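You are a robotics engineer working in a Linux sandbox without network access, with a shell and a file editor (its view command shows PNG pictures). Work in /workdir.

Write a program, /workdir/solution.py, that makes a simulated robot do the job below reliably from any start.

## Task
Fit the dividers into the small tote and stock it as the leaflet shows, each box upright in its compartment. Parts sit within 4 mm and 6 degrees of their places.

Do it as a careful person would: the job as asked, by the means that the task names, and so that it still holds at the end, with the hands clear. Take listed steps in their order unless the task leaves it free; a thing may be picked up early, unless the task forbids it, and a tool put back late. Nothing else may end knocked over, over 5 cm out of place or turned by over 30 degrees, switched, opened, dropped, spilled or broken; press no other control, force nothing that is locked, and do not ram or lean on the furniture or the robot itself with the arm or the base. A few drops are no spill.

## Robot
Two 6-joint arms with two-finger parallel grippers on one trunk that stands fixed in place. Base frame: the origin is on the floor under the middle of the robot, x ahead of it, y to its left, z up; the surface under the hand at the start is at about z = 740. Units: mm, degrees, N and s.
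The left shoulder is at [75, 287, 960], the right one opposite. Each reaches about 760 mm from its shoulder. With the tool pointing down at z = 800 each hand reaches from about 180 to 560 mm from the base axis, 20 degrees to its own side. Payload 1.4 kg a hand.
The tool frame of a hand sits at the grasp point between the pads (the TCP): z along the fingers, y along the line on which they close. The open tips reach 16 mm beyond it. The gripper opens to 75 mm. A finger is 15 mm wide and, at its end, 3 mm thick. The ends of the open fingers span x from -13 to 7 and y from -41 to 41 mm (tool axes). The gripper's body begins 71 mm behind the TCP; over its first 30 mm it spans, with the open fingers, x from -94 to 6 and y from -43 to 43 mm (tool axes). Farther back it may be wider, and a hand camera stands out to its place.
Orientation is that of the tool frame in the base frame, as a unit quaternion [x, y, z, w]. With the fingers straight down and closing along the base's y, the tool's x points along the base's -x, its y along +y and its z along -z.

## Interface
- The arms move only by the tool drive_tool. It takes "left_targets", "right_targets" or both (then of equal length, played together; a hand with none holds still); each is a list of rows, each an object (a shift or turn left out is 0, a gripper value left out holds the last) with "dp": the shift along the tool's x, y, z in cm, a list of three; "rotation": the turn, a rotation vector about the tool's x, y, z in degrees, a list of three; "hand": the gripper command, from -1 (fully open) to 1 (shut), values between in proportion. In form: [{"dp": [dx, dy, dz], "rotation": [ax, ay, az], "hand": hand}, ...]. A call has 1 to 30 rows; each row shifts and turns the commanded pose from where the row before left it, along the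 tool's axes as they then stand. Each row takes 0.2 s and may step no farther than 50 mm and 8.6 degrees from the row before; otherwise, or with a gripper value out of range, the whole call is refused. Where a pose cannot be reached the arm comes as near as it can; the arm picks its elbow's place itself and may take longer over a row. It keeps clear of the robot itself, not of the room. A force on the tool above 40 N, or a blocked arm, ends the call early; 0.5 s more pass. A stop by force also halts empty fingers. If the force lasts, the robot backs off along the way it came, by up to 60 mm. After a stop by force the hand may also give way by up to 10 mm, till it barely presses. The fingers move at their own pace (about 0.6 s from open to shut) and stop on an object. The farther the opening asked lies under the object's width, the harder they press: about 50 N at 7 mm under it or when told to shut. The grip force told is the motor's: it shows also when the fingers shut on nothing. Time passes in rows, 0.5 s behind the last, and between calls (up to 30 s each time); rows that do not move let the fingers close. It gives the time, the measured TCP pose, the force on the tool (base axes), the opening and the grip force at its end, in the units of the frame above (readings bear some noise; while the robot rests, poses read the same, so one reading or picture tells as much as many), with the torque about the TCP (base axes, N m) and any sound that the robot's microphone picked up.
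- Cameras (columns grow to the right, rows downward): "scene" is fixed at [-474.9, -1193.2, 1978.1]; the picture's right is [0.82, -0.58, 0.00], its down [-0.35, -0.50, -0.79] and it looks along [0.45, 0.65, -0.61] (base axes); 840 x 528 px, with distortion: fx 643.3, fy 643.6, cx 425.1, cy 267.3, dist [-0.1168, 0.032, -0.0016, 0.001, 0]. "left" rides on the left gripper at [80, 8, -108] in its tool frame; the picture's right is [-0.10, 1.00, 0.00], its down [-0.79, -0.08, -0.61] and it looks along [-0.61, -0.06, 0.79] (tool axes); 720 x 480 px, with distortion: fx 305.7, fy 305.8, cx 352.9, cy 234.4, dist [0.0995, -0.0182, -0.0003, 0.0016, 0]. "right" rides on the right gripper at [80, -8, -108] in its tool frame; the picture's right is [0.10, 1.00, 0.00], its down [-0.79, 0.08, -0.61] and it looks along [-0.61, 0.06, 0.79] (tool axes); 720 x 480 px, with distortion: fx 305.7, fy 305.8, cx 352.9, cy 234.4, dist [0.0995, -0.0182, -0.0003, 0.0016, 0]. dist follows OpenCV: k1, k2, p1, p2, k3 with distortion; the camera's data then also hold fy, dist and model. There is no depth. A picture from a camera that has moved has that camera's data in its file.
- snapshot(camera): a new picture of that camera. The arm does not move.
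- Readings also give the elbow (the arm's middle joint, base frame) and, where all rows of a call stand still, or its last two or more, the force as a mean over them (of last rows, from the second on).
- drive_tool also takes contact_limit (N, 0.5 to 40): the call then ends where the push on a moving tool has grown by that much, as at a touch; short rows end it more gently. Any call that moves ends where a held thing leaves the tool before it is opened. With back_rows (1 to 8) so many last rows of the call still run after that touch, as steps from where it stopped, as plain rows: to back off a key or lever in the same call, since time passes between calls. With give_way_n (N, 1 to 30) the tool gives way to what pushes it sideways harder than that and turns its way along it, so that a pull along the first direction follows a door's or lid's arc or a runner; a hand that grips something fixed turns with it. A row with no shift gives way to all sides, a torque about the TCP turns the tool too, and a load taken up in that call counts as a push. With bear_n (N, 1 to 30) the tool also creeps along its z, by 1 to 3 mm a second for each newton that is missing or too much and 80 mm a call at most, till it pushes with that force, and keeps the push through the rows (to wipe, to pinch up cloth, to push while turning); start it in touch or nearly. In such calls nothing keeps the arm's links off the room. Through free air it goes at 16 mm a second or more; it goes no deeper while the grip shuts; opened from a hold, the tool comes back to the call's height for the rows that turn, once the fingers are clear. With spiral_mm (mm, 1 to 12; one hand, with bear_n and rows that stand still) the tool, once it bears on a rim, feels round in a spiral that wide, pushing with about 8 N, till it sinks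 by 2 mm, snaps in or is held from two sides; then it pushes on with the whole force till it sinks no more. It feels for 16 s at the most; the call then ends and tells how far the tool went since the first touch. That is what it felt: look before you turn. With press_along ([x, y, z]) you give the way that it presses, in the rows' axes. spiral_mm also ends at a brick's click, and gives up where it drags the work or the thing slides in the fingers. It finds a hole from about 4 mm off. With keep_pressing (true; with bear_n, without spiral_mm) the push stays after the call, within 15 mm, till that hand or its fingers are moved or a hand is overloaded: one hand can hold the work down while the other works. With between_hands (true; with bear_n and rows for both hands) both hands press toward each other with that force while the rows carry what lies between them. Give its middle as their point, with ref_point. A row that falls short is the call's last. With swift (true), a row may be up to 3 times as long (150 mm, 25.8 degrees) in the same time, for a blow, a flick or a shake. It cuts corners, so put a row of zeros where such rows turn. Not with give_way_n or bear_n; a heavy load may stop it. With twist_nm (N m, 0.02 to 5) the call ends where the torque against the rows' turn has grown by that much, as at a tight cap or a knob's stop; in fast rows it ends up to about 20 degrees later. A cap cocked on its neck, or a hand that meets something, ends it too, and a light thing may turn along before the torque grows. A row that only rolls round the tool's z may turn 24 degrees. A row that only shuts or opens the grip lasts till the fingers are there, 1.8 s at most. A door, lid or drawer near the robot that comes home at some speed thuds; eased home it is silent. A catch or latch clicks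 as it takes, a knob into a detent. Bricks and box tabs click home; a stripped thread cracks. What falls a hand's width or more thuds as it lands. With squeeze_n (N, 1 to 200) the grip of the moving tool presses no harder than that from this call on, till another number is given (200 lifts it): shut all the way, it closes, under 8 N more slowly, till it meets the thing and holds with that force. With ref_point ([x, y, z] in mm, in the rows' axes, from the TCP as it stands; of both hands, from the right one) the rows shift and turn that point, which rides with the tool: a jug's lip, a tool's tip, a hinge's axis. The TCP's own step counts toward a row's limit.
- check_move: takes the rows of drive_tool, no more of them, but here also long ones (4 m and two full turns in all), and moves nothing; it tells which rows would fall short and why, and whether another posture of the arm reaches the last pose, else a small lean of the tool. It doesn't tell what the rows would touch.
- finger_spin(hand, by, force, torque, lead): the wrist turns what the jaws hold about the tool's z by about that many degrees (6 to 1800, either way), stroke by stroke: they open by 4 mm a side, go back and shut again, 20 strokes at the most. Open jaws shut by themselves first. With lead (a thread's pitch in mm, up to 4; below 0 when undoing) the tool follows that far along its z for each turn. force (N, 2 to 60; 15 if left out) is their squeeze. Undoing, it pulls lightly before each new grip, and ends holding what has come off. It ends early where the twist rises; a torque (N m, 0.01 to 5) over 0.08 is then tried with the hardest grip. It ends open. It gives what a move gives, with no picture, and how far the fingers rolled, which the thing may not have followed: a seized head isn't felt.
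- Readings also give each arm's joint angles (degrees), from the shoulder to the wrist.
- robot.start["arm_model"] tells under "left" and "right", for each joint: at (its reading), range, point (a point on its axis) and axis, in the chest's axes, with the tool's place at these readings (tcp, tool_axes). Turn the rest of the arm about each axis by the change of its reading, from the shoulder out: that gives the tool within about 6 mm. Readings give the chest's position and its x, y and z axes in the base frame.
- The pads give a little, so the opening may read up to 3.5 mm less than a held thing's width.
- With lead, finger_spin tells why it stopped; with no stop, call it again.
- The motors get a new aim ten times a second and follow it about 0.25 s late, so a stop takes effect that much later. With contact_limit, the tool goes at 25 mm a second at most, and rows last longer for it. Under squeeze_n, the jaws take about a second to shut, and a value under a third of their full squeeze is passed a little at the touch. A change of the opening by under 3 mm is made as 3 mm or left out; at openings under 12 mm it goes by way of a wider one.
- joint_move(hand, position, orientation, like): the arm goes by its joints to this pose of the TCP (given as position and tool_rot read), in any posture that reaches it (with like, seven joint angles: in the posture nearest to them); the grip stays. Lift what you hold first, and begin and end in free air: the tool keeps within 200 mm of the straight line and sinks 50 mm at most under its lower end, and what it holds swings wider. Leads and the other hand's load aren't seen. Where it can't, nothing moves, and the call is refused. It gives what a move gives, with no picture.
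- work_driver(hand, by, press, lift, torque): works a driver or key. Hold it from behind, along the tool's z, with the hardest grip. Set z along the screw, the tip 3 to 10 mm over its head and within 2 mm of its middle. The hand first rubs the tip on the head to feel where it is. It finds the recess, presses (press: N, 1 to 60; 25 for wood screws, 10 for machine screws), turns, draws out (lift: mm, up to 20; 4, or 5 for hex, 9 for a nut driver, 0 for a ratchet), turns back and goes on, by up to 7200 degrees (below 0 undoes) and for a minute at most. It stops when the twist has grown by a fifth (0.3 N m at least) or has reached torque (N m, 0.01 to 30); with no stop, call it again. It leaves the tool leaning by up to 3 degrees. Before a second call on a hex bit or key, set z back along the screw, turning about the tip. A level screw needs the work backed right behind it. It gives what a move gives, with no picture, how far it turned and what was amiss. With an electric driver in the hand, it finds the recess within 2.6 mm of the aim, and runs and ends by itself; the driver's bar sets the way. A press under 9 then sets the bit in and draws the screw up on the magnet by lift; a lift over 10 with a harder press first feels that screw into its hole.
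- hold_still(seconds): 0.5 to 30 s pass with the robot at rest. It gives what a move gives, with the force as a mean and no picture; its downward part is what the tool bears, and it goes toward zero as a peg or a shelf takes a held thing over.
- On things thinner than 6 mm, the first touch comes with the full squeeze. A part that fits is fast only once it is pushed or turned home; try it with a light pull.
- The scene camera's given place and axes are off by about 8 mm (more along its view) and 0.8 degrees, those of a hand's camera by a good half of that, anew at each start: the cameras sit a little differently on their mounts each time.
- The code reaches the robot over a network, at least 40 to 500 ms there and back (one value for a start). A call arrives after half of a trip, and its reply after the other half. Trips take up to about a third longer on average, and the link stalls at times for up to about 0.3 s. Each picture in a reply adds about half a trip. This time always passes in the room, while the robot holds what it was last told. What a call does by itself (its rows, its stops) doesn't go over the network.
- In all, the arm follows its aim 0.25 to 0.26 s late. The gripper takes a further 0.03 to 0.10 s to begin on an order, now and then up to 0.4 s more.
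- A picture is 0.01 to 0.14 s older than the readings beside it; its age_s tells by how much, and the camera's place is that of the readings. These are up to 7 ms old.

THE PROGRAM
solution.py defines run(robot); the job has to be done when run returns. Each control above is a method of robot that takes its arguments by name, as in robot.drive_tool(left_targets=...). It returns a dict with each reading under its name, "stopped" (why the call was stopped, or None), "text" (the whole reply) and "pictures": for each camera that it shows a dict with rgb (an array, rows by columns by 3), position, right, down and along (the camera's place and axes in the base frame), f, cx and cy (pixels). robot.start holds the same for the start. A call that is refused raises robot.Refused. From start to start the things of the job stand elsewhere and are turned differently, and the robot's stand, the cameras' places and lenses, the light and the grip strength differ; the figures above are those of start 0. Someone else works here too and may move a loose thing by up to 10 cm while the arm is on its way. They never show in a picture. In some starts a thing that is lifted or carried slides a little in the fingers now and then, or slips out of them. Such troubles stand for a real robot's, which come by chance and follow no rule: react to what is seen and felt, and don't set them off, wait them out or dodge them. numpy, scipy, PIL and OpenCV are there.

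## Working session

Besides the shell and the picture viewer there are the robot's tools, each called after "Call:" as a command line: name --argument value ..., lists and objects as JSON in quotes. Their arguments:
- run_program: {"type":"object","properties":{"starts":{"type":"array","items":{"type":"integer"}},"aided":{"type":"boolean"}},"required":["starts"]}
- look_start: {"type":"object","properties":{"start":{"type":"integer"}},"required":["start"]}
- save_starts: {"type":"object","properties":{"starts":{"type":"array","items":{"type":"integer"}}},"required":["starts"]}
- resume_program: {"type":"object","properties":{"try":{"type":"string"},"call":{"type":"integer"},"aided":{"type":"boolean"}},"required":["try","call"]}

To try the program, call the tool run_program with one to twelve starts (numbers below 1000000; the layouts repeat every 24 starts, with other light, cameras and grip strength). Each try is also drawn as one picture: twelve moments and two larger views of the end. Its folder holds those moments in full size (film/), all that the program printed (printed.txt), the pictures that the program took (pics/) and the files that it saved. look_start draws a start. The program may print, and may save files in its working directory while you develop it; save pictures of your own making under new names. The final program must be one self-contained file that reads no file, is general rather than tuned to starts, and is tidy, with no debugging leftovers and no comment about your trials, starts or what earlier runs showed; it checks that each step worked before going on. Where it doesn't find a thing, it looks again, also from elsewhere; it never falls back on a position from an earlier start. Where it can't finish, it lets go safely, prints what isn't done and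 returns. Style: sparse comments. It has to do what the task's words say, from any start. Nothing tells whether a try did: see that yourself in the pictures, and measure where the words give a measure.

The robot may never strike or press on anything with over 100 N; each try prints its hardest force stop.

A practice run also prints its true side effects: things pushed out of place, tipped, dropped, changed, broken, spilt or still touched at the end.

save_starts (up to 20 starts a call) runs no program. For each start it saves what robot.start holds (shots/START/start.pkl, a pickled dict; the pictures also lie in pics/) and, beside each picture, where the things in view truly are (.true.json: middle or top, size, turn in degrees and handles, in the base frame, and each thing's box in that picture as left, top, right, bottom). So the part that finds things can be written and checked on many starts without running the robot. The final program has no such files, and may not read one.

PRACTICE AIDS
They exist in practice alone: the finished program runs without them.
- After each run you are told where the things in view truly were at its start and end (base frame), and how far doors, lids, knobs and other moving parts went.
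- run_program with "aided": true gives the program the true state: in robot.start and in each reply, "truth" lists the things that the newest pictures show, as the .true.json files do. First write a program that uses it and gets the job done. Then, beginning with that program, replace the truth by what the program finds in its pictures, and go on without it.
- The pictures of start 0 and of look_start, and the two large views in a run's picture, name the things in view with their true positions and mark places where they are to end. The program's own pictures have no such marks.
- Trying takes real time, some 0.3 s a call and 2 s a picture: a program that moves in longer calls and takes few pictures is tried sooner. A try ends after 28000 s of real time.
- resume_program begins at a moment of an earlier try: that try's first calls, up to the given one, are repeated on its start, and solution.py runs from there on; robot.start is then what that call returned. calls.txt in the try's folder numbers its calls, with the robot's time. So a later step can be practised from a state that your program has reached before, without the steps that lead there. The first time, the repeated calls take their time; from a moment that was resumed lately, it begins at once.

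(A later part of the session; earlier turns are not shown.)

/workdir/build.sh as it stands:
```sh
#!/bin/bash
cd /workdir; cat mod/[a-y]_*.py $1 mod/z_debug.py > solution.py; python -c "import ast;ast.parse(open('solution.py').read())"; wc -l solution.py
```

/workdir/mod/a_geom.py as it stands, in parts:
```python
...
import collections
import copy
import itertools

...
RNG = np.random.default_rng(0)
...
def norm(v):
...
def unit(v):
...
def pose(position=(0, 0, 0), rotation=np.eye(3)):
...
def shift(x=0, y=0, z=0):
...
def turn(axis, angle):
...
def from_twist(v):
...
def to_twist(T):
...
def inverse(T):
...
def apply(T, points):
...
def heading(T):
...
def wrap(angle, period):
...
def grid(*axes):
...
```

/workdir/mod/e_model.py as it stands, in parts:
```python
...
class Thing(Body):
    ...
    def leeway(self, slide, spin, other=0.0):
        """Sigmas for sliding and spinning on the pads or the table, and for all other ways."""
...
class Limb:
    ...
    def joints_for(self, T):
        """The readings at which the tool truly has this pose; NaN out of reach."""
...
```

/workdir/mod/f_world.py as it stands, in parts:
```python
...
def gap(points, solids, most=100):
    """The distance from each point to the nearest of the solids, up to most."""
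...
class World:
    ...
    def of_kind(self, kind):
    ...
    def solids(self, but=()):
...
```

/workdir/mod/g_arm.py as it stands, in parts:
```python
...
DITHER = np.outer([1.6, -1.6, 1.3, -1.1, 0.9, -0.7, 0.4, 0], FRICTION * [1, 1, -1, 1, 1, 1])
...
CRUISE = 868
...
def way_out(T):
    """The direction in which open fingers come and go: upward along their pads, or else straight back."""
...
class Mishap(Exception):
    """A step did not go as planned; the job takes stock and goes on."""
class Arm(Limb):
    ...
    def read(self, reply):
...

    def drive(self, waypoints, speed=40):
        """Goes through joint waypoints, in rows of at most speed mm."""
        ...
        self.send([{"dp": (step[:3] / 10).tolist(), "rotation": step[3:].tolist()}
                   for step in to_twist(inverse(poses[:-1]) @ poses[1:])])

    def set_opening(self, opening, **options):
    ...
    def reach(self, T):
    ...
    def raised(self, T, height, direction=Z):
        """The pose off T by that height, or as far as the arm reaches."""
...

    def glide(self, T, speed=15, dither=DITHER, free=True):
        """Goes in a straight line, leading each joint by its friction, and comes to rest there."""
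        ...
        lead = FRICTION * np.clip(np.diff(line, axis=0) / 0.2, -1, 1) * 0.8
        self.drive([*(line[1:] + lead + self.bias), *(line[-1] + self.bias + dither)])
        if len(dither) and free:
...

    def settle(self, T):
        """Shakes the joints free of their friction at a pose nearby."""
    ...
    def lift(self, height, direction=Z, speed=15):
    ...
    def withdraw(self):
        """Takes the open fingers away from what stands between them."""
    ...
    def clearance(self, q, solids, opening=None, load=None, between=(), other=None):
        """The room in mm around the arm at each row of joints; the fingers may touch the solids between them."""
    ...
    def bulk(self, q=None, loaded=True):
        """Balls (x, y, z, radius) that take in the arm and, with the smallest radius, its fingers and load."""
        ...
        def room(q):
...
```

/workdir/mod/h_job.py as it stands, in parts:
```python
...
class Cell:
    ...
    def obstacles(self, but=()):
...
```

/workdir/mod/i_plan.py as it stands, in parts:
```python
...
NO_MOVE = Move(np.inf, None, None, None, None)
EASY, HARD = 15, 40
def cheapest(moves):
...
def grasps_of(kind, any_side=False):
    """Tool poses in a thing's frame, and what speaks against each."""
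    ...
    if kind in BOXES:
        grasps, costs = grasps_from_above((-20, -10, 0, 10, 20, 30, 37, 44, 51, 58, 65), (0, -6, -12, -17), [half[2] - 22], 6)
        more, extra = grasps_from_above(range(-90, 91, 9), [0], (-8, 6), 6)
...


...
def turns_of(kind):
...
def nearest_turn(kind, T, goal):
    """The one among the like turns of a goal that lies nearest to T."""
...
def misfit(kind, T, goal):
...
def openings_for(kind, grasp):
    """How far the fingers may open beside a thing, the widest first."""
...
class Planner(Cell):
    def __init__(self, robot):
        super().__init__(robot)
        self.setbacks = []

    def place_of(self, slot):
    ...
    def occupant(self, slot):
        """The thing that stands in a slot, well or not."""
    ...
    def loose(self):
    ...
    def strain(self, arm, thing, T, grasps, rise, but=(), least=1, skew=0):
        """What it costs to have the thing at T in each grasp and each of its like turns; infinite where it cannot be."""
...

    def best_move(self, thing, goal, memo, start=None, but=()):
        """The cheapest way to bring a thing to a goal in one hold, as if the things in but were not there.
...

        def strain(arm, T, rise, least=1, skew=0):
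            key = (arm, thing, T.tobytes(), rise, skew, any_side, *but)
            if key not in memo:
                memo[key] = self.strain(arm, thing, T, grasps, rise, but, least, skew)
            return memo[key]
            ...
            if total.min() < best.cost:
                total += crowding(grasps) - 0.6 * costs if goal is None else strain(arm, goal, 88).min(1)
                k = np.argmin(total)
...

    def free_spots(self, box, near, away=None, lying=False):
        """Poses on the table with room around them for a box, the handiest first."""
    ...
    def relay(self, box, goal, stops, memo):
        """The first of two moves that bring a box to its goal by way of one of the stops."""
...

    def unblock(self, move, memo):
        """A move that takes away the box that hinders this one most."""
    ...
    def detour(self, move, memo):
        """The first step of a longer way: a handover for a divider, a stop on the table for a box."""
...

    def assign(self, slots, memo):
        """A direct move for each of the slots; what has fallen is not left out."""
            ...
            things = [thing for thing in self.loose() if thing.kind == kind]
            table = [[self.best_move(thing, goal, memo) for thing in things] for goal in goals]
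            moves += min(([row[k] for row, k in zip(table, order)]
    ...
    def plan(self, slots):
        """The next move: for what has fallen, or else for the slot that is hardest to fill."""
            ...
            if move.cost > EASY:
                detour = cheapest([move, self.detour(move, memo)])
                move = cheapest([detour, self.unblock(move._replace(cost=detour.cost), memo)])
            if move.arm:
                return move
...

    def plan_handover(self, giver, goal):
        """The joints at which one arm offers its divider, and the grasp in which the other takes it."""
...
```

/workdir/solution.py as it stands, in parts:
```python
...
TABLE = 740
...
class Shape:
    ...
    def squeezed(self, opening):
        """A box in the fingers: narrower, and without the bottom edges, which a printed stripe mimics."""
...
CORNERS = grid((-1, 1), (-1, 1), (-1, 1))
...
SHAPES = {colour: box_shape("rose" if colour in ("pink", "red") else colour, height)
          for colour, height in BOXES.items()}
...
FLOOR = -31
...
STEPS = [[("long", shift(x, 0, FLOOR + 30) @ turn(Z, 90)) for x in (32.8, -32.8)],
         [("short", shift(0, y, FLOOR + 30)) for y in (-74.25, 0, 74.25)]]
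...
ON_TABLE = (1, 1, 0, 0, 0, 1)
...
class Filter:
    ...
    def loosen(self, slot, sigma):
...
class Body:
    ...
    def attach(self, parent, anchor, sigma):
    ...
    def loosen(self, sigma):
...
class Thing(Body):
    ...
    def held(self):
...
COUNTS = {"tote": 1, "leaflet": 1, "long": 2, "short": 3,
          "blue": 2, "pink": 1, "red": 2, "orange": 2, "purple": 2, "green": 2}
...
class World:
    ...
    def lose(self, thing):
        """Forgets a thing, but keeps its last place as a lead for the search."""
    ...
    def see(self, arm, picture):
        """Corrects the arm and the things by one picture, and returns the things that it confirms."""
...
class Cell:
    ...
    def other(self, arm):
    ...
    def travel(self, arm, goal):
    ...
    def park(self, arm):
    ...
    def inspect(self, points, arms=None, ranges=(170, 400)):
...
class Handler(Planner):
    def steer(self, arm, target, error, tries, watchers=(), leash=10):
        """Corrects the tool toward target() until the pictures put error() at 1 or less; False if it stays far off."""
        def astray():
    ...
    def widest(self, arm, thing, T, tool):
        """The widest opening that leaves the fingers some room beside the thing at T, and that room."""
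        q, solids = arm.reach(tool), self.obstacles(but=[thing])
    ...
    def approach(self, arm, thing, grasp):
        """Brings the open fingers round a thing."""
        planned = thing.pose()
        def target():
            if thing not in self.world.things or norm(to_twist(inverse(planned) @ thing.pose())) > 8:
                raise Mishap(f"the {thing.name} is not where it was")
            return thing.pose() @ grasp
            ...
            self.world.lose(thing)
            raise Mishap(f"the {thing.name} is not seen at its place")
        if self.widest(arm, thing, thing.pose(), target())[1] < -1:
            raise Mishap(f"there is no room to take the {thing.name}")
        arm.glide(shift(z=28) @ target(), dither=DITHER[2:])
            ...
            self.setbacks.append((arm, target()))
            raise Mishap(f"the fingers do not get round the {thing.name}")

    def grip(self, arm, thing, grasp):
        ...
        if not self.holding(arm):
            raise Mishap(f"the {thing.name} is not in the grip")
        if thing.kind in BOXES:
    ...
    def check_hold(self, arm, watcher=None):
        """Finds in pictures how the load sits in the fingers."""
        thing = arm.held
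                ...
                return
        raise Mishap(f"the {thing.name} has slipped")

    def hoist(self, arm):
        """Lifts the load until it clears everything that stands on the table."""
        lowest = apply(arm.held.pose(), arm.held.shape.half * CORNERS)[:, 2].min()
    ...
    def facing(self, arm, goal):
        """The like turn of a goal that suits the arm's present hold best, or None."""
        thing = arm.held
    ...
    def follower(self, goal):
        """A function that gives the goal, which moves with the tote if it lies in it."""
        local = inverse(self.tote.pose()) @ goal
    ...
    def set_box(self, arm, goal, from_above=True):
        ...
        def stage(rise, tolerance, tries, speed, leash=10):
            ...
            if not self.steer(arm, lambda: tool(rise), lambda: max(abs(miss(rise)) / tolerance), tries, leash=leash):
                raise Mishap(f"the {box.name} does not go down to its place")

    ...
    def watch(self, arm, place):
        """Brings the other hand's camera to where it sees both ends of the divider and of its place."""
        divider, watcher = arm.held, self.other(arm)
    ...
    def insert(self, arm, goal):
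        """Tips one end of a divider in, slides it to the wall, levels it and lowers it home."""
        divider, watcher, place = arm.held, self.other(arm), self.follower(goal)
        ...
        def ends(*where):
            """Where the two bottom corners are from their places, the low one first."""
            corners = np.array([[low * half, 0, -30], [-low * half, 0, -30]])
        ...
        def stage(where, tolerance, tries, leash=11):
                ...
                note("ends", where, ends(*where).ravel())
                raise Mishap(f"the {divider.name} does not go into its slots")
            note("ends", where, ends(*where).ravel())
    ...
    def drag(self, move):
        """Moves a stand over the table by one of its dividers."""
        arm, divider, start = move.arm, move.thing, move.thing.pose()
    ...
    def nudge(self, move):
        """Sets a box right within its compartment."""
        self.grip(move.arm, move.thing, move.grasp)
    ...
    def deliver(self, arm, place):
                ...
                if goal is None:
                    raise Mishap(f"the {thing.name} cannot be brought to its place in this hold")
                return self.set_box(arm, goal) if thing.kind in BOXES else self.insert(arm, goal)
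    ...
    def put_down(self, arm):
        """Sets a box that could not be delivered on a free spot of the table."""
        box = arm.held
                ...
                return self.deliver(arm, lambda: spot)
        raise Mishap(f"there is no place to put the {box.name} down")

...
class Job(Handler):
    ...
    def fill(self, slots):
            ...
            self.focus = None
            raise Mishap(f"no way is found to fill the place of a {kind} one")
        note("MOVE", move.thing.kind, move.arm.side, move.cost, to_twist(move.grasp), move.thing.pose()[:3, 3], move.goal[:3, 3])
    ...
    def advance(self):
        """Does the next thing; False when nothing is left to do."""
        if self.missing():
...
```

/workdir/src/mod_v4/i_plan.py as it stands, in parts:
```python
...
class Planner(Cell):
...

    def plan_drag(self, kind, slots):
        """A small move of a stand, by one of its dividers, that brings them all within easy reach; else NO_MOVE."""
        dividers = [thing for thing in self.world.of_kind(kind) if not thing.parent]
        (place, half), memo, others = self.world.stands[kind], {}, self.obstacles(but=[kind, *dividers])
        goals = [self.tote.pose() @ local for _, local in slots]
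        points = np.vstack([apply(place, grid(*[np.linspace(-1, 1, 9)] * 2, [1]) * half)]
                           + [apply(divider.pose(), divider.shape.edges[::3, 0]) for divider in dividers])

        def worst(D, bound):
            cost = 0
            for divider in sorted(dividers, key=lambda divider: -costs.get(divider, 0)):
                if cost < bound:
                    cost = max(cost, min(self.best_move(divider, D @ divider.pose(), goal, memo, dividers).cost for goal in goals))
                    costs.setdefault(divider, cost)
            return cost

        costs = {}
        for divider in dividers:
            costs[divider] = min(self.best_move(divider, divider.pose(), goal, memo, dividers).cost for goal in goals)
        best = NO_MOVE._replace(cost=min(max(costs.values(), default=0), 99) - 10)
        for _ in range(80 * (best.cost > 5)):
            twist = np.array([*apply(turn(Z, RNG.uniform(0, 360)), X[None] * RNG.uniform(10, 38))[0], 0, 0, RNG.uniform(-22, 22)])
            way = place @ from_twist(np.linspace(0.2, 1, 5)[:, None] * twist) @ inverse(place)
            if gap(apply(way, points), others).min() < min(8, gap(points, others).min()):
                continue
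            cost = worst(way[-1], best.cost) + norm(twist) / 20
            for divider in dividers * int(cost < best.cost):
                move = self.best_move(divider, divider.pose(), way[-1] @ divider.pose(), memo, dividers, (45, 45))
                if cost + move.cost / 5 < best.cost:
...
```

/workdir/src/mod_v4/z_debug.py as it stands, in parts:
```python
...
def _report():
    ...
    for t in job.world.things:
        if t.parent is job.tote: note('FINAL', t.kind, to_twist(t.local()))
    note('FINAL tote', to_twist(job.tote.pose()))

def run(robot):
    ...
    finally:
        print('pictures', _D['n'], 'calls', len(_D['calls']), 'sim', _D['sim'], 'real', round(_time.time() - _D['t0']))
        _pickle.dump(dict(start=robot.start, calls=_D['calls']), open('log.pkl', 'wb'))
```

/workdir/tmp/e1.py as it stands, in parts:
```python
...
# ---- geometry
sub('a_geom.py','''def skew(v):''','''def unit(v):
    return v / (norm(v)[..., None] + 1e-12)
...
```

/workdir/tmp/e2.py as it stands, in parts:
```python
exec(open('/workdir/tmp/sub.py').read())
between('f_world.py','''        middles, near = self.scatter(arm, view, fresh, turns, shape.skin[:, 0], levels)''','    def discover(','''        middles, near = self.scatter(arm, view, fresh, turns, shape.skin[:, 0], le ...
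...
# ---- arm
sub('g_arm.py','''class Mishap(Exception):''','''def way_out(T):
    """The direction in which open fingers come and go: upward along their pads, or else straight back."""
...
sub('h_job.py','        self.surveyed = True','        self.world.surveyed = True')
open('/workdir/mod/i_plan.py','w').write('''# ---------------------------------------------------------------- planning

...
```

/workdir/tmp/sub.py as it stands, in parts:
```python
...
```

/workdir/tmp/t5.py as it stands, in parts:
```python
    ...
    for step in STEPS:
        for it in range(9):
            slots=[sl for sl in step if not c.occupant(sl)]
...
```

```bash
cd /workdir && cat > tmp/e3.py <<'EOF'
exec(open('/workdir/tmp/sub.py').read())
sub('i_plan.py','(-20, -10, 0, 10, 20, 30, 37, 44, 51, 58, 65), (0, -6, -12, -17)','(-20, -10, 0, 10, 20, 30, 37, 44, 51, 58, 65, 71), (0, -6, -12, -17)')
sub('i_plan.py','''    def free_spots(''','''    def best_way(self, thing, goal, memo, start=None, but=()):
        """The best move to a goal; that of a divider may go by way of the other hand."""
        move = self.best_move(thing, goal, memo, start, but)
        if thing.kind in DIVIDERS and move.cost > 22:
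            pick = self.best_move(thing, None, memo, start, but)
            if pick.cost + 22 < move.cost:
                return pick._replace(cost=pick.cost + 22, goal=goal, handover=True)
        return move

    def free_spots(''')
between('i_plan.py','    def unblock(','    def assign(','''    def detour(self, box, goal, memo):
        """The first move of a way over the table; a lying box may have to be turned before it can be stood up."""
        near = (goal + box.pose())[:2, 3] * [0.3, 0.5]
        stops = self.free_spots(box, near)
        best = self.relay(box, goal, stops, memo)
        for stop in stops[:8 * box.fallen]:
            best = best if best.arm else self.relay(box, stop, self.free_spots(box, near, lying=True)[:30], memo)
        return best

    def unblock(self, thing, goal, memo):
        """A move that takes away the box that hinders a thing most."""
        def cost(but):
            return self.best_way(thing, None if thing.fallen else goal, memo, but=but).cost

        spot, found = thing.pose()[:2, 3], []
        for box in self.loose():
            if box.kind in BOXES and box is not thing and min(norm(box.pose()[:2, 3] - [spot, goal[:2, 3]])) < 220:
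                if cost([box]) + 6 < cost([]):
                    away = cheapest(self.best_move(box, stop, memo)
                                    for stop in self.free_spots(box, box.pose()[:2, 3], spot)[:12])
                    found.append(away._replace(cost=away.cost + cost([box]) + 6 + HARD * thing.fallen))
        return cheapest(found)

''')
sub('i_plan.py','table = [[self.best_move(thing','table = [[self.best_way(thing')
sub('i_plan.py','''                detour = cheapest([move, self.detour(move, memo)])
                move = cheapest([detour, self.unblock(move._replace(cost=detour.cost), memo)])
''','''                move = cheapest([move, self.unblock(move.thing, move.goal, memo),
                                 self.detour(move.thing, move.goal, memo) if move.thing.kind in BOXES else NO_MOVE])
''')
sub('i_plan.py','''    def plan_handover(''','''    def plan_drag(self, kind, slots):
        """A small move of a stand, by one of its dividers, that brings them all within easy reach; else NO_MOVE."""
        dividers = [thing for thing in self.world.of_kind(kind) if not thing.parent and not thing.fallen]
        (place, half), memo, others = self.world.stands[kind], {}, self.obstacles(but=[kind, *dividers])
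        points = np.vstack([apply(place, grid(*[np.linspace(-1, 1, 9)] * 2, [1]) * half)]
                           + [apply(divider.pose(), divider.shape.edges[::3, 0]) for divider in dividers])

        def cost_after(D, divider):
            return min(self.best_way(divider, self.place_of(slot), memo, D @ divider.pose(), dividers).cost for slot in slots)

        dividers.sort(key=lambda divider: -cost_after(np.eye(4), divider))
        best = NO_MOVE._replace(cost=min(cost_after(np.eye(4), dividers[0]), 99) - 10)
        for _ in range(100 * (best.cost > 5)):
            twist = np.array([*turn(Z, RNG.uniform(0, 360))[:3, 0] * RNG.uniform(10, 38), 0, 0, RNG.uniform(-22, 22)])
            way = place @ from_twist(np.linspace(0.2, 1, 5)[:, None] * twist) @ inverse(place)
            if gap(apply(way, points), others).min() < min(8, gap(points, others).min()):
                continue
            cost = 0
            for divider in dividers:
                if cost < best.cost:
                    cost = max(cost, cost_after(way[-1], divider) + norm(twist) / 20)
            for divider in dividers * int(cost < best.cost):
                move = self.best_move(divider, way[-1] @ divider.pose(), memo, but=dividers, rise=45)
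                if cost + move.cost / 5 < best.cost:
                    best = move._replace(cost=cost + move.cost / 5)
        return best if best.arm else NO_MOVE

    def plan_handover(''')
sub('i_plan.py','def best_move(self, thing, goal, memo, start=None, but=()):','def best_move(self, thing, goal, memo, start=None, but=(), rise=88):')
sub('i_plan.py','''        def strain(arm, T, rise, least=1, skew=0):
            key = (arm, thing, T.tobytes(), rise, skew, any_side, *but)
            if key not in memo:
                memo[key] = self.strain(arm, thing, T, grasps, rise, but, least, skew)''','''        def strain(arm, T, height, least=1, skew=0):
            key = (arm, thing, T.tobytes(), height, skew, any_side, *but)
            if key not in memo:
                memo[key] = self.strain(arm, thing, T, grasps, height, but, least, skew)''')
sub('i_plan.py','else strain(arm, goal, 88).min(1)','else strain(arm, goal, rise).min(1)')
sub('/workdir/tmp/t5.py','''        for it in range(9):''','''        kind=step[0][0]
        if kind in DIVIDERS:
            m=c.plan_drag(kind,step)
            if m.arm:
                D=m.goal@inverse(m.thing.pose());P,h=c.world.stands[kind];c.world.stands[kind]=(D@P,h)
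                for d in c.world.of_kind(kind): d.anchor=D@d.anchor
                out.append(f"DRAG{kind[0]}:{m.arm.side[0]}{desc(m.grasp)}c{m.cost:.0f}{((D@P)[:2,3]-P[:2,3]).round()}{heading(D):.0f}")
        for it in range(9):''')
sub('/workdir/tmp/t5.py','cost>9','cost>15')
EOF
python tmp/e3.py;export OMP_NUM_THREADS=1; (python tmp/t5.py "range(0,12)" > tmp/o1.txt 2>&1 &  python tmp/t5.py "range(12,24)" > tmp/o2.txt 2>&1; wait); cat tmp/o1.txt tmp/o2.txt
```

```text
0 19 DRAGl:rp0o11c2[21.  6.]-21
1 10 DRAGs:lp0o2c3[-25.  -8.]-16 blu:rp0o0c9R ora:rp20o6c21R
2 13 DRAGs:lp0o2c2[-28.  -9.]6 ora:rp30o0c24R blu:rp0o0c9R pin:rp71o6c16 ora:rp20o0c13R
3 7
4 6
5 6
6 7
7 15 DRAGs:lp0o2c3[-9.  6.]-12 ora:rp65o0c16
8 7 pin:rp51o12c19 ora:rp65o0c16 pur:rp20o0c20R gre:rp65o12c23
9 9 DRAGs:lp0o9c4[-14.   1.]20 sho:lp51o51c26 >rp20o65c0(1s) ora:rp-20o0c19R
10 7
11 7 FAIL[('pink', [66.0, -37.0])] [ 782. -327.] gre:rp65o0c17
12 7 lon:lp37o108c23 DRAGs:lp0o9c12[-32. -19.]20 sho:lp-40o40c25 >rp30o58c0(1s)
13 6 lon:rp58o45c16 DRAGs:lp20o2c5[-18.   6.]-17
14 9 ora:rp-10o0c17R red:lp0o0c9R gre:rp30o0c25R ora:rp65o6c17
15 7 red:lp58o6c17
16 7 blu:rp0o0c7R
17 7 pur:rp0o0c9R
18 6 blu:rp58o0c21R
19 6 pin:rp71o6s-18c44 blu:rp20o0c10R
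20 8 blu:rp37o0c10R ora:rp0o0c11R
21 6
22 6
23 26 DRAGl:rp0o3c2[30.  3.]4 ora:rp-20o0c12R
```

```bash
cd /workdir && cat > tmp/t12.py <<'EOF'
__name__='x';exec(open('/workdir/tmp/t5.py').read())
for s in range(24):
    c=setup(s);o=[]
    for t in c.loose():
        if t.kind in BOXES:
            p=t.pose()[:2,3];d=min(norm(p-[60,y]) for y in(-300,300))
            if d>640: a=p-[60,300*np.sign(p[1])];o.append((t.kind,p.round().tolist(),round(d),round(float(wrap(heading(t.pose())-np.degrees(np.arctan2(a[1],a[0])),90)))))
    if o: print(s,o)
c=setup(11);t=c.world.of_kind('pink')[0];arm=c.arms[0]
G,C=grasps_of('pink')
for skew in(0,-18,18):
    tools=t.pose()@turn(Z,skew)@turns_of('pink')@G[:,None];m=joint_margin(arm.joints_for(tools));k=np.unravel_index(m.argmax(),m.shape);print(skew,m.max(),desc(G[k[0]]),arm.joints_for(tools[k]))
EOF
python tmp/t12.py; grep -n "MOVE pink" -A0 runs/015_start11/log.txt; grep -c . runs/015_start11/log.txt; python tmp/moved.py 015_start11
```

```text
1 [('green', [739.0, -371.0], 683, -1)]
2 [('pink', [696.0, -220.0], 641, -29)]
4 [('orange', [719.0, -222.0], 664, 15)]
7 [('orange', [697.0, -537.0], 680, 27), ('orange', [698.0, -456.0], 657, 1)]
8 [('green', [792.0, -348.0], 734, 3)]
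9 [('red', [638.0, -601.0], 652, 33), ('purple', [683.0, -529.0], 664, 15)]
11 [('pink', [782.0, -327.0], 723, 21), ('green', [737.0, -438.0], 691, 28)]
14 [('pink', [712.0, -460.0], 671, -9), ('orange', [674.0, -585.0], 677, 36)]
18 [('blue', [722.0, -444.0], 677, 26)]
19 [('pink', [766.0, -335.0], 707, 43)]
21 [('red', [717.0, 302.0], 657, -37)]
497:[144] MOVE pink right 22.73 [ -0.    -6.    36.78 -87.26  87.26  55.59] [ 775.1  -330.58  786.93] [ 360. -260.  787.]
--
512:[149] MOVE pink right 22.44 [ -0.    -6.    36.78 -87.26  87.26  55.59] [ 779.26 -333.86  786.93] [ 300. -240.  787.]
--
606:[192] MOVE pink right 2.25 [  0.     0.    40.99   0.   150.     0.  ] [ 300.34 -240.02  787.  ] [ 578.87 -120.46  791.11]
1051
29..30 tote [513. -88. 775.] [-2.  0.  0.] 0.0 0
90..91 tote [511. -89. 775.] [-2. -1.  0.] 0.0 0
92..93 long [478. -94. 774.] [ -2.   0. -13.] 0.0 0
159..160 pink [ 303. -239.  787.] [ 2.  0. -5.] 0.0 0
210..211 red [ 527. -198.  790.] [ 2.  1. -5.] 0.0 0
221..222 blue [574. -41. 792.] [4. 1. 0.] -1.0 0
221..222 orange [491.  22. 788.] [-3.  1. -5.] 0.0 0
238..239 blue [556.  32. 794.] [-4.  2.  2.] 0.0 1
240..241 blue [559.  31. 792.] [ 3. -1. -2.] 0.0 0
248..249 blue [566. -44. 793.] [-8. -3.  1.] 1.0 1
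249..250 blue [568. -44. 795.] [2. 0. 2.] 0.0 2
250..252 blue [570. -40. 792.] [ 2.  4. -3.] 0.0 0
256..257 orange [488.  21. 790.] [-3. -1.  2.] 0.0 1
258..259 orange [488.  19. 788.] [ 0. -2. -2.] 0.0 0
264..265 orange [488.  16. 792.] [ 0. -3.  4.] -1.0 0
265..266 orange [489.  14. 793.] [ 1. -2.  1.] 1.0 1
306..307 purple [440. -62. 787.] [ 2.  2. -4.] 0.0 0Traceback (most recent call last):
  File "/workdir/tmp/t12.py", line 12, in <module>
    tools=t.pose()@turn(Z,skew)@turns_of('pink')@G[:,None];m=joint_margin(arm.joints_for(tools));k=np.unravel_index(m.argmax(),m.shape);print(skew,m.max(),desc(G[k[0]]),arm.joints_for(tools[k]))
                   ~~~~^^^^^^^^
  File "<string>", line 44, in turn
TypeError: 'int' object is not callable
```

```bash
cd /workdir && sed -i 's/\bskew\b/askew/g' mod/i_plan.py && sed -i 's/aaskew/askew/' mod/i_plan.py && cat > tmp/t12.py <<'EOF'
__name__='x';exec(open('/workdir/tmp/t5.py').read())
c=setup(11);t=c.world.of_kind('pink')[0];arm=c.arms[0]
G,C=grasps_of('pink')
for sk in(0,-18,18):
    tools=t.pose()@turn(Z,sk)@turns_of('pink')@G[:,None];q=arm.joints_for(tools);m=joint_margin(q);k=np.unravel_index(m.argmax(),m.shape);print(sk,m.max(),desc(G[k[0]]),arm.joints_for(tools[k]))
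    ok=m>3
    if ok.any(): print([desc(G[i]) for i in np.nonzero(ok)[0]],arm.clearance(q[ok],c.obstacles(but=[t]),62,between=t.solids()))
print([(u.kind,u.pose()[:2,3].round()) for u in c.world.things if norm(u.pose()[:2,3]-t.pose()[:2,3])<260])
print(c.unblock(t,c.place_of(SLOTS[7]),{})[:3],c.best_move(t,None,{}).cost)
EOF
python tmp/t12.py
```

```text
0 13.719199851286282 p71o17 [ -7.89  72.99  52.22 -14.11  64.69  -9.37]
['p65o12', 'p65o17', 'p71o0', 'p71o6', 'p71o12', 'p71o17'] [-1.92  0.19 -0.93 -0.33 -1.23 -1.46]
-18 20.799304196696717 p71o17 [ -3.03  69.15  60.86 -20.96  86.19  -1.32]
['p58o17', 'p65o0', 'p65o6', 'p65o12', 'p65o17', 'p71o0', 'p71o6', 'p71o12', 'p71o17'] [-6.96 -0.08 -1.45 -1.64 -5.15 -1.97 -1.82 -1.11 -2.29]
18 -99.0 p-20o0 [nan nan nan nan nan nan]
[('pink', array([ 782., -327.])), ('orange', array([ 581., -311.])), ('purple', array([ 559., -413.])), ('green', array([ 737., -438.])), ('leaflet', array([690., -88.]))]
(inf, None, None) inf
```

```bash
cd /workdir && cat >> tmp/t12.py <<'EOF'
tools=t.pose()@turns_of('pink')@G[:,None];q=arm.joints_for(tools);ok=joint_margin(q)>3
for u in c.world.things:
    r=arm.clearance(q[ok],u.solids(),62)
    if r.min()<12: print(u.kind,r)
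print(arm.clearance(q[ok],[],62))
import replay
from replay import Fake
replay.load();job,a,p=pickle.load(open('/workdir/tmp/st_015_start11_91.pkl','rb'));print(to_twist(job.world.of_kind('leaflet')[0].pose()))
EOF
PYTHONPATH=tmp python tmp/t12.py | tail -8
```

```text
Traceback (most recent call last):
  File "/workdir/tmp/t12.py", line 1, in <module>
    __name__='x';exec(open('/workdir/tmp/t5.py').read())
                 ~~~~^^^^^^^^^^^^^^^^^^^^^^^^^^^^^^^^^^^
  File "<string>", line 1, in <module>
  File "<string>", line 2, in <module>
  File "<string>", line 11, in <module>
ModuleNotFoundError: No module named 'cv2'
```

```bash
cd /workdir && sed -i 's/^import replay$/sys.path.insert(0,"tmp");import replay/' tmp/t12.py && python tmp/t12.py | tail -8
```

```text
['p58o17', 'p65o0', 'p65o6', 'p65o12', 'p65o17', 'p71o0', 'p71o6', 'p71o12', 'p71o17'] [-6.96 -0.08 -1.45 -1.64 -5.15 -1.97 -1.82 -1.11 -2.29]
18 -99.0 p-20o0 [nan nan nan nan nan nan]
[('pink', array([ 782., -327.])), ('orange', array([ 581., -311.])), ('purple', array([ 559., -413.])), ('green', array([ 737., -438.])), ('leaflet', array([690., -88.]))]
(inf, None, None) inf
pink [5. 5. 5. 5. 5. 5.]
leaflet [-1.92  0.19 -0.93 -0.33 -1.23 -1.46]
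[30.16 30.16 13.74 13.74 13.74 13.74]
[711.8    8.82 868.09  -0.04   0.02  -1.25]
```

```bash
cd /workdir && cat > mod/j_do.py <<'EOF'
# ---------------------------------------------------------------- handling

RIM = 35 - FLOOR


class Handler(Planner):
    def steer(self, arm, target, error, tries, watchers=(), leash=10):
        """Corrects the tool toward target() until the pictures put error() at 1 or less; False if it stays far off."""
        def astray():
            return norm((target() - arm.pose())[:3, 3]) > leash

        for _ in range(tries):
            for _ in range(2):
                if error() > 0.8 and not astray():
                    arm.settle(target())
            for watcher in (*watchers, arm):
                self.look(watcher)
            note("steer", round(error(), 2), to_twist(inverse(target()) @ arm.pose()))
            if error() <= 1 or astray():
                break
        return error() < 2.5 and not astray()

    def widest(self, arm, thing, T, tool):
        """The widest opening that leaves the fingers some room beside the thing at T, and that room."""
        openings = openings_for(thing.kind, inverse(T) @ tool)
        rooms = arm.clearance([arm.reach(tool)] * len(openings), self.obstacles(but=[thing]), openings,
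                              between=thing.solids(T))
        return openings[np.argmax(np.minimum(rooms, 4) > min(rooms.max(), 4) - 0.3)], rooms.max()

    @staticmethod
    def grips(arm, thing):
        """Whether the fingers press on something as wide as the thing."""
        width = 2 * thing.shape.half[np.argmax(abs(arm.pose()[:3, 1] @ thing.pose()[:3, :3]))]
        return arm.grip_force > 2 and abs(arm.opening - width + 1) < (4 if width > 10 else 1.2)

    def holding(self, arm):
        return arm.held is not None and self.grips(arm, arm.held)

    def approach(self, arm, thing, grasp):
        """Brings the open fingers round a thing."""
        planned = thing.pose()

        def target(off=0):
            if thing not in self.world.things or norm(to_twist(inverse(planned) @ thing.pose())) > 8 + 6 * thing.held:
                raise Mishap(f"the {thing.name} is not where it was")
            return pose(off * way_out(thing.pose() @ grasp)) @ thing.pose() @ grasp

        def error():
            return max(abs(to_twist(inverse(target()) @ arm.pose())) / (3, 1.8, 2.5, 1.2, 1.5, 1.2))

        arm.set_opening(self.widest(arm, thing, planned, target())[0])
        self.travel(arm, arm.reach(arm.raised(target(), max(CRUISE - target()[2, 3], 45) + 20 * thing.held, way_out(target()))))
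        if self.look(arm).get(thing, 0) < 0.6 and self.look(arm).get(thing, 0) < 0.6:
            self.setbacks.append((arm, target()))
            if not thing.held:
                self.world.lose(thing)
            raise Mishap(f"the {thing.name} is not seen at its place")
        if self.widest(arm, thing, thing.pose(), target())[1] < -1 - 4 * thing.fallen:
            raise Mishap(f"there is no room to take the {thing.name}")
        arm.glide(target(28), dither=DITHER[2:])
        self.look(arm)
        arm.glide(target())
        if not self.steer(arm, target, error, 3, leash=12):
            self.setbacks.append((arm, target()))
            raise Mishap(f"the fingers do not get round the {thing.name}")

    def grip(self, arm, thing, grasp):
        self.approach(arm, thing, grasp)
        seen = inverse(arm.pose()) @ thing.pose() @ turns_of(thing.kind)
        seen = seen[np.argmax(seen[:, 1, 1])]
        arm.set_opening(0, squeeze_n=20 if arm.opening > 50 else 200)
        note("grip", arm.opening)
        if not self.grips(arm, thing):
            self.setbacks.append((arm, arm.pose()))
            raise Mishap(f"the {thing.name} is not in the grip")
        # The pads centre the thing and square it up.
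        normal = max([*seen[:3, :3].T, *-seen[:3, :3].T], key=lambda axis: axis[1])
        seen = Rotation.align_vectors(Y, normal)[0].as_matrix() @ seen[:3]
        thing.attach(arm, pose(seen[:, 3] * [1, 0, 1], seen[:, :3]), 0)
        thing.loosen(thing.leeway(1.2, 1, 0.55))
        arm.held, self.other(arm).held = thing, None
        if thing.kind in BOXES:
            thing.shape = thing.shape.squeezed(arm.opening)

    def check_hold(self, arm, watcher=None):
        """Finds in pictures how the load sits in the fingers."""
        thing = arm.held
        for slack in (1.5, 5, 15):
            thing.loosen(thing.leeway(slack, slack, slack / 10))
            share = self.look(watcher or arm).get(thing, 0)
            note("hold", arm.opening, to_twist(inverse(thing.local())))
            if share > 0.55 and self.holding(arm):
                return
        raise Mishap(f"the {thing.name} has slipped")

    def hoist(self, arm):
        """Lifts the load until it clears everything that stands on the table."""
        arm.lift(max(TABLE + 112 - arm.held.corners()[:, 2].min(), 0))
        self.check_hold(arm)

    def let_go(self, arm, T, sigma):
        thing = arm.held
        opening = self.widest(arm, thing, T, arm.pose())[0]
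        arm.held, thing.shape, thing.fallen = None, SHAPES[thing.kind], bool(T[2, 2] < 0.9)
        if self.world.over_tote(T[:3, 3]):
            thing.attach(self.world.tote, inverse(self.world.tote.pose()) @ T, sigma)
        else:
            thing.attach(None, T, 0)
            thing.loosen(thing.leeway(1.5, 1.5))
        arm.set_opening(opening)
        arm.withdraw()
        self.look(arm)

    def facing(self, arm, goal):
        """The like turn of a goal that suits the arm's present hold best, or None."""
        thing = arm.held
        cost = self.strain(arm, thing, goal, inverse(thing.local())[None], 80, least=-2)[0]
        return goal @ turns_of(thing.kind)[np.argmin(cost)] if cost.min() < np.inf else None

    def follower(self, goal):
        """A function that gives the goal, which moves with the tote if it lies in it."""
        local = inverse(self.world.tote.pose()) @ goal
        return (lambda: self.world.tote.pose() @ local) if self.world.over_tote(goal[:3, 3]) else (lambda: goal)

    def set_box(self, arm, goal, from_above=True):
        box, place = arm.held, self.follower(goal)

        def tool(rise):
            return shift(z=rise) @ place() @ inverse(box.local())

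        def miss(rise):
            """The twist from the place to the box, along the table's axes."""
            middle = pose(place()[:3, 3])
            return to_twist(inverse(shift(z=rise) @ middle) @ box.pose() @ inverse(place()) @ middle)

        def stage(rise, tolerance, tries, speed, leash=10):
            arm.glide(tool(rise), speed)
            box.loosen(box.leeway(0.4, 0.4, 0.04))
            if not self.steer(arm, lambda: tool(rise), lambda: max(abs(miss(rise)) / tolerance), tries, leash=leash):
                raise Mishap(f"the {box.name} does not go down to its place")

        if from_above:
            self.travel(arm, arm.reach(arm.raised(tool(0), 112)))
            self.check_hold(arm)
            stage(RIM + 7, (2, 2, 3, 1.5, 1.5, 2), 4, 15, leash=25)
            stage(RIM - 18, (2.5, 2.5, 4, 1.5, 1.5, 2), 2, 6)
        stage(5, (1.3, 1.3, 2.5, 1, 1, 1.5), 3, 12)
        for _ in range(4):
            arm.settle(tool(-0.5))
            if max(abs(miss(0)[:3]) / (1, 1, 1.5)) < 1:
                break
        note("down", miss(0))
        self.let_go(arm, pose(place()[:3, 3]) @ from_twist(miss(0) * ON_TABLE) @ pose(rotation=place()[:3, :3]),
                    (1.5, 1.5, 0.4, 0.3, 0.3, 1.5))
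        note("SET", misfit(box.kind, box.pose(), place()))

    def watch(self, arm, place):
        """Brings the other hand's camera to where it sees both ends of the divider and of its place."""
        divider, watcher = arm.held, self.other(arm)
        half = divider.shape.half[0]
        marks = apply(place, np.vstack([grid((-half, half), [0], RIM + np.array([-22, 8, 38])),
                                        grid((-half - 6, half + 6), (-25, 25), [38])]))

        def worth(eyes, visible):
            sight = eyes - marks.mean(0)
            return visible.mean(1) ** 6 * (1 - norm(sight) / 800) * (0.4 + abs(sight @ place[:3, 1]) / norm(sight))

        sweep = np.vstack([arm.bulk(), arm.bulk(arm.reach(place @ inverse(divider.local())))])
        q, rating, visible = self.viewpoint(watcher, marks, worth, (150, 380), sweep, 8000)
        note("watch", rating, visible * 1)
        self.travel(watcher, q)
        self.check_hold(arm, watcher)

    def insert(self, arm, goal):
        """Tips one end of a divider in, slides it to the wall, levels it and lowers it home."""
        divider, watcher, place = arm.held, self.other(arm), self.follower(goal)
        half = divider.shape.half[0]

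        def placed(rise, dip=0, slide=0):
            return place() @ shift(low * slide, 0, rise - 30) @ turn(Y, low * np.degrees(dip / half)) @ shift(z=30)

        def tool(*where):
            return placed(*where) @ inverse(divider.local())

        def ends(*where):
            """Where the two bottom corners are from their places, the low one first."""
            corners = np.array([[low * half, 0, -30], [-low * half, 0, -30]])
            return (apply(divider.pose(), corners) - apply(placed(*where), corners)) @ place()[:3, :3] * [low, 1, 1]

        def go(*where, free=True):
            arm.glide(tool(*where), 8, free=free)
            self.world.tote.loosen((0.7, 0.7, 0, 0, 0, 0.3))
            divider.loosen((0.4, 0.2, 0.4, 0.2, 0.4, 0.1))

        def stage(where, tolerance, tries, leash=11):
            go(*where)
            arrived = self.steer(arm, lambda: tool(*where), lambda: (abs(ends(*where)) / tolerance).max(),
                                 tries, [watcher], leash)
            note("ends", where, ends(*where).ravel())
            if not arrived:
                raise Mishap(f"the {divider.name} does not go into its slots")

        def ease(end):
            outward = end * place()[:3, 0] @ unit(place()[:3, 3] - arm.stand.anchor[:3, 3])
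            return min(joint_margin(arm.joints_for(tool(RIM + 12, 7, -2))), 8) + 2 * outward

        eases = {}
        for low in (-1, 1):
            eases[low] = ease(low)
        low = max(eases, key=eases.get)
        self.travel(arm, arm.reach(arm.raised(tool(0, 7, -2), RIM + 30)))
        self.check_hold(arm)
        self.watch(arm, place())
        stage((RIM + 12, 7, -2), (1.2, 1.5, 2.5), 5, leash=25)
        for press in (2.5, 4, 6):
            stage((RIM + 1, 7, -2), (1.8, 2, 3), 2)
            stage((RIM + 1, 7, 0.5), (1.5, 1.5, 2.5), 2)
            go(RIM - 12, 0, press, free=False)
            self.look(watcher)
            self.look(arm)
            note("level", press, ends(RIM - 12).ravel())
            if ends(RIM - 12)[:, 2].max() < 6:
                break
            go(RIM + 3, 7, free=False)
        else:
            raise Mishap(f"the {divider.name} stays on the rim")
        stage((36, 0, 0), (4, 1.5, 4), 2)
        stage((12, 0, 0), (4, 3, 4), 2)
        stage((-2, 0, 0), (4, 3, 3.5), 2)
        note("home", ends(0).ravel())
        self.let_go(arm, divider.pose(), (0.7, 0.7, 1.5, 0.5, 0.5, 0.3))
        self.look(watcher)
        note("SEATED", ends(0).ravel())

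    def hand_over(self, giver, goal):
        """Passes a divider to the other arm, and returns that."""
        divider, taker = giver.held, self.other(giver)
        self.park(taker)
        offer, grasp = self.plan_handover(giver, goal)
        note("HANDOVER", offer, to_twist(grasp))
        self.travel(giver, offer)
        self.check_hold(giver)
        self.grip(taker, divider, grasp)
        giver.set_opening(min(giver.opening + 24, 75))
        giver.withdraw()
        self.park(giver)
        return taker

    def drag(self, move):
        """Moves a stand over the table by one of its dividers."""
        arm, divider, start = move.arm, move.thing, move.thing.pose()
        riders = [thing for thing in self.world.of_kind(divider.kind)
                  if thing is not divider and not thing.parent and not thing.fallen]
        self.take(move)
        before = divider.pose()
        try:
            arm.glide(move.goal @ inverse(start) @ arm.pose(), 4)
        finally:
            twist = to_twist(inverse(start) @ divider.pose() @ inverse(before) @ start) * ON_TABLE
            D = start @ from_twist(twist) @ inverse(start)
            note("dragged", twist, to_twist(inverse(start) @ move.goal))
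            for rider in riders:
                rider.attach(None, D @ rider.pose(), (3, 3, 0.1, 0.05, 0.05, 3))
            place, half = self.world.stands[divider.kind]
            self.world.stands[divider.kind] = D @ place, half
            self.let_go(arm, D @ start, 2)

    def take(self, move):
        self.park(self.other(move.arm))
        self.grip(move.arm, move.thing, move.grasp)

    def nudge(self, move):
        """Sets a box right within its compartment."""
        self.take(move)
        self.set_box(move.arm, nearest_turn(move.thing.kind, move.thing.pose(), move.goal), from_above=False)

    def deliver(self, thing, place, handover=False):
        """Brings a held thing to place(), with a few tries."""
        for tries_left in (2, 1, 0):
            try:
                self.hoist(thing.parent)
                for _ in range(3 * (thing.kind in DIVIDERS)):
                    if handover or self.facing(thing.parent, place()) is None:
                        self.hoist(self.hand_over(thing.parent, place()))
                        handover = False
                goal = self.facing(thing.parent, place())
                if goal is None:
                    raise Mishap(f"the {thing.name} cannot be brought to its place in this hold")
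                return (self.set_box if thing.kind in BOXES else self.insert)(thing.parent, goal)
            except Mishap as mishap:
                note("RETRY", mishap)
                if not (tries_left and thing.held and self.holding(thing.parent)):
                    raise
                self.clear(self.other(thing.parent))

    def carry(self, move):
        self.errand = self.follower(move.goal)
        self.take(move)
        self.deliver(move.thing, self.errand, move.handover)

    def put_down(self, arm):
        """Sets a box that could not be delivered on a free spot of the table."""
        box, near = arm.held, arm.pose()[:2, 3] * [0.7, 1]
        for spot in (*self.free_spots(box, near), *self.free_spots(box, near, lying=True)):
            if self.facing(arm, spot) is not None:
                return self.deliver(box, lambda: spot)
        raise Mishap(f"there is no place to put the {box.name} down")

    def clear(self, arm):
        """Opens a hand that bears no load, and takes it away from what it touched."""
        if arm.grip_force > 2:
            arm.set_opening(min(arm.opening + 16, 75))
        load = self.other(arm).held
        if arm.pose()[2, 3] < CRUISE or load and gap(arm.pose()[:3, 3], load.solids()) < 30:
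            arm.withdraw()


# ---------------------------------------------------------------- the job

class Job(Handler):
    def __init__(self, robot):
        super().__init__(robot)
        self.dragged, self.studied, self.corrections = set(), set(), collections.Counter()
        self.inspected, self.focus = False, None

    def note_stands(self):
        for kind in DIVIDERS:
            poses = np.array([thing.pose() for thing in self.world.of_kind(kind) if not thing.parent and not thing.fallen])
            if len(poses) == COUNTS[kind]:
                self.world.stands[kind] = (pose([*poses[:, :2, 3].mean(0), TABLE + 11], poses[0, :3, :3]),
                                           np.array([68, 22 * len(poses) - 8, 11]))

    def well_placed(self, slot):
        thing = self.occupant(slot)
        if thing is None:
            return False
        twist = misfit(thing.kind, thing.pose(), self.place_of(slot))
        if thing.kind in BOXES:
            return norm(twist[:2]) < 2.5 and twist[2] < 3 and norm(twist[3:]) < 4.2
        return abs(twist[1]) < 3.2 and twist[2] + abs(np.radians(twist[4])) * thing.shape.half[0] < 4

    def correct(self, slot):
        """Sets right what stands askew in a slot; False if there is nothing to do or it has been tried enough."""
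        thing = self.occupant(slot)
        if thing is None or self.well_placed(slot) or self.corrections[thing] >= 3:
            return False
        self.inspect(apply(thing.pose(), thing.shape.half * CORNERS[1::2] * [1, 1, 1.1]))
        self.corrections[thing] += 0.25
        if thing is self.occupant(slot) and not self.well_placed(slot):
            self.corrections[thing] += 0.75
            self.focus, move = thing.pose(), self.best_move(thing, self.place_of(slot), {})
            note("CORRECT", thing.kind, move.cost, misfit(thing.kind, thing.pose(), move.goal))
            if move.arm:
                (self.nudge if thing.kind in BOXES else self.carry)(move)
        return True

    def fill(self, slots):
        kind = slots[0][0]
        if kind in self.world.stands and kind not in self.dragged:
            move = self.plan_drag(kind, slots)
            if move.arm:
                note("DRAG", kind, move.arm.side, move.cost, to_twist(move.grasp), move.goal[:3, 3])
                self.focus = move.thing.pose()
                self.drag(move)
            self.dragged.add(kind)
            return
        move = self.plan(slots)
        if not move.arm:
            raise Mishap(f"no way is found to fill the place of a {kind} one")
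        note("MOVE", move.thing.kind, move.arm.side, move.cost, to_twist(move.grasp), to_twist(move.thing.pose()), move.goal[:3, 3], move.handover)
        self.focus = move.thing.pose()
        self.carry(move)

    def study(self, thing):
        """Looks at a fallen thing from several sides, to learn how it lies and which end is its top."""
        self.studied.add(thing)
        for look in range(4):
            if thing in self.world.things and (look < 1 or thing.top_proof < 8):
                self.inspect(thing.corners())

    def advance(self):
        """Does the next thing; False when nothing is left to do."""
        if self.world.missing():
            self.survey()
            if self.world.missing():
                raise Mishap("not found: " + ", ".join(self.world.missing()))
        for thing in self.world.things:
            if thing.fallen and thing not in self.studied:
                self.study(thing)
                return True
        self.note_stands()
        for step in STEPS:
            empty = [slot for slot in step if not self.occupant(slot)]
            if any(map(self.correct, step)) or empty and (self.fill(empty) or True):
                self.inspected = False
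                return True
        if self.inspected:
            return False
        for arm in self.arms:
            self.park(self.other(arm))
            self.inspect(apply(self.world.tote.pose(), CORNERS[1::2] * [105, 155, 60]), [arm], (220, 400))
        self.inspected = True
        return True

    def recover(self):
        """Empties the hands, takes them clear and looks at the place of the mishap."""
        for arm in self.arms:
            if arm.held and not self.holding(arm):
                self.focus = arm.held.pose()
                self.world.lose(arm.held)
                arm.held = None
                self.look(arm)
            if not arm.held:
                self.clear(arm)
        for arm in self.arms:
            if arm.held and arm.held.kind in BOXES:
                self.put_down(arm)
            elif arm.held:
                self.deliver(arm.held, self.errand, handover=True)
        if self.focus is not None:
            middle, self.focus = self.focus[:3, 3] * [1, 1, 0], None
            self.inspect(middle + grid((-90, 90), (-90, 90), [TABLE + 40]), ranges=(250, 400))

    def wind_up(self):
        """Lowers and lets go what is still held, and takes both arms clear."""
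        for arm in sorted(self.arms, key=lambda arm: arm.held is not None):
            if self.holding(arm):
                with contextlib.suppress(Mishap):
                    arm.glide(shift(z=TABLE + 1 - arm.held.corners()[:, 2].min()) @ arm.pose(), 5, contact_limit=10)
            arm.held = None
            with contextlib.suppress(Mishap):
                self.clear(arm)
                self.park(arm)

    def do(self):
        for arm in self.arms:
            self.world.see(arm, self.robot.start["pictures"][arm.side])
        troubled, patience, best = False, 10, 0
        while patience > 0:
            try:
                if troubled:
                    self.recover()
                troubled, patience = False, patience - 0.25
                if not self.advance():
                    break
                filled = sum(self.occupant(slot) is not None for slot in SLOTS)
                if filled > best:
                    patience, best = 10, filled
            except Mishap as mishap:
                note("MISHAP", mishap)
                print(mishap)
                troubled, patience = True, patience - 1
        self.wind_up()
        undone = [kind for kind, local in SLOTS if not (self.world.of_kind("tote") and self.well_placed((kind, local)))]
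        print("Not in place: " + ", ".join(undone) if undone else "The tote is divided and stocked.")


def run(robot):
    Job(robot).do()


EOF
cat > tmp/e4.py <<'EOF'
exec(open('/workdir/tmp/sub.py').read())
sub('a_geom.py','import copy\n','import contextlib\nimport copy\n')
sub('g_arm.py','def drive(self, waypoints, speed=40):','def drive(self, waypoints, speed=40, **options):')
sub('g_arm.py','for step in to_twist(inverse(poses[:-1]) @ poses[1:])])','for step in to_twist(inverse(poses[:-1]) @ poses[1:])], **options)')
sub('g_arm.py','dither=DITHER, free=True):','dither=DITHER, free=True, **options):')
sub('g_arm.py','*(line[-1] + self.bias + dither)])','*(line[-1] + self.bias + dither)], **options)')
sub('i_plan.py','        self.setbacks = []','        self.setbacks, self.errand = [], None')
sub('z_debug.py','job.tote: note','job.world.tote: note')
sub('z_debug.py','to_twist(job.tote.pose())','to_twist(job.world.tote.pose())')
EOF
python tmp/e4.py; ./build.sh; grep -n "self\.tote\|skin_normals\|openings_of\|\.skin(" solution.py; python -m pyflakes solution.py 2>&1 | head
```

```text
2125 solution.py
974:        for parent, anchor in itertools.chain([(self.tote, local) for name, local in SLOTS if name == kind],
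python3.13: No module named pyflakes
```

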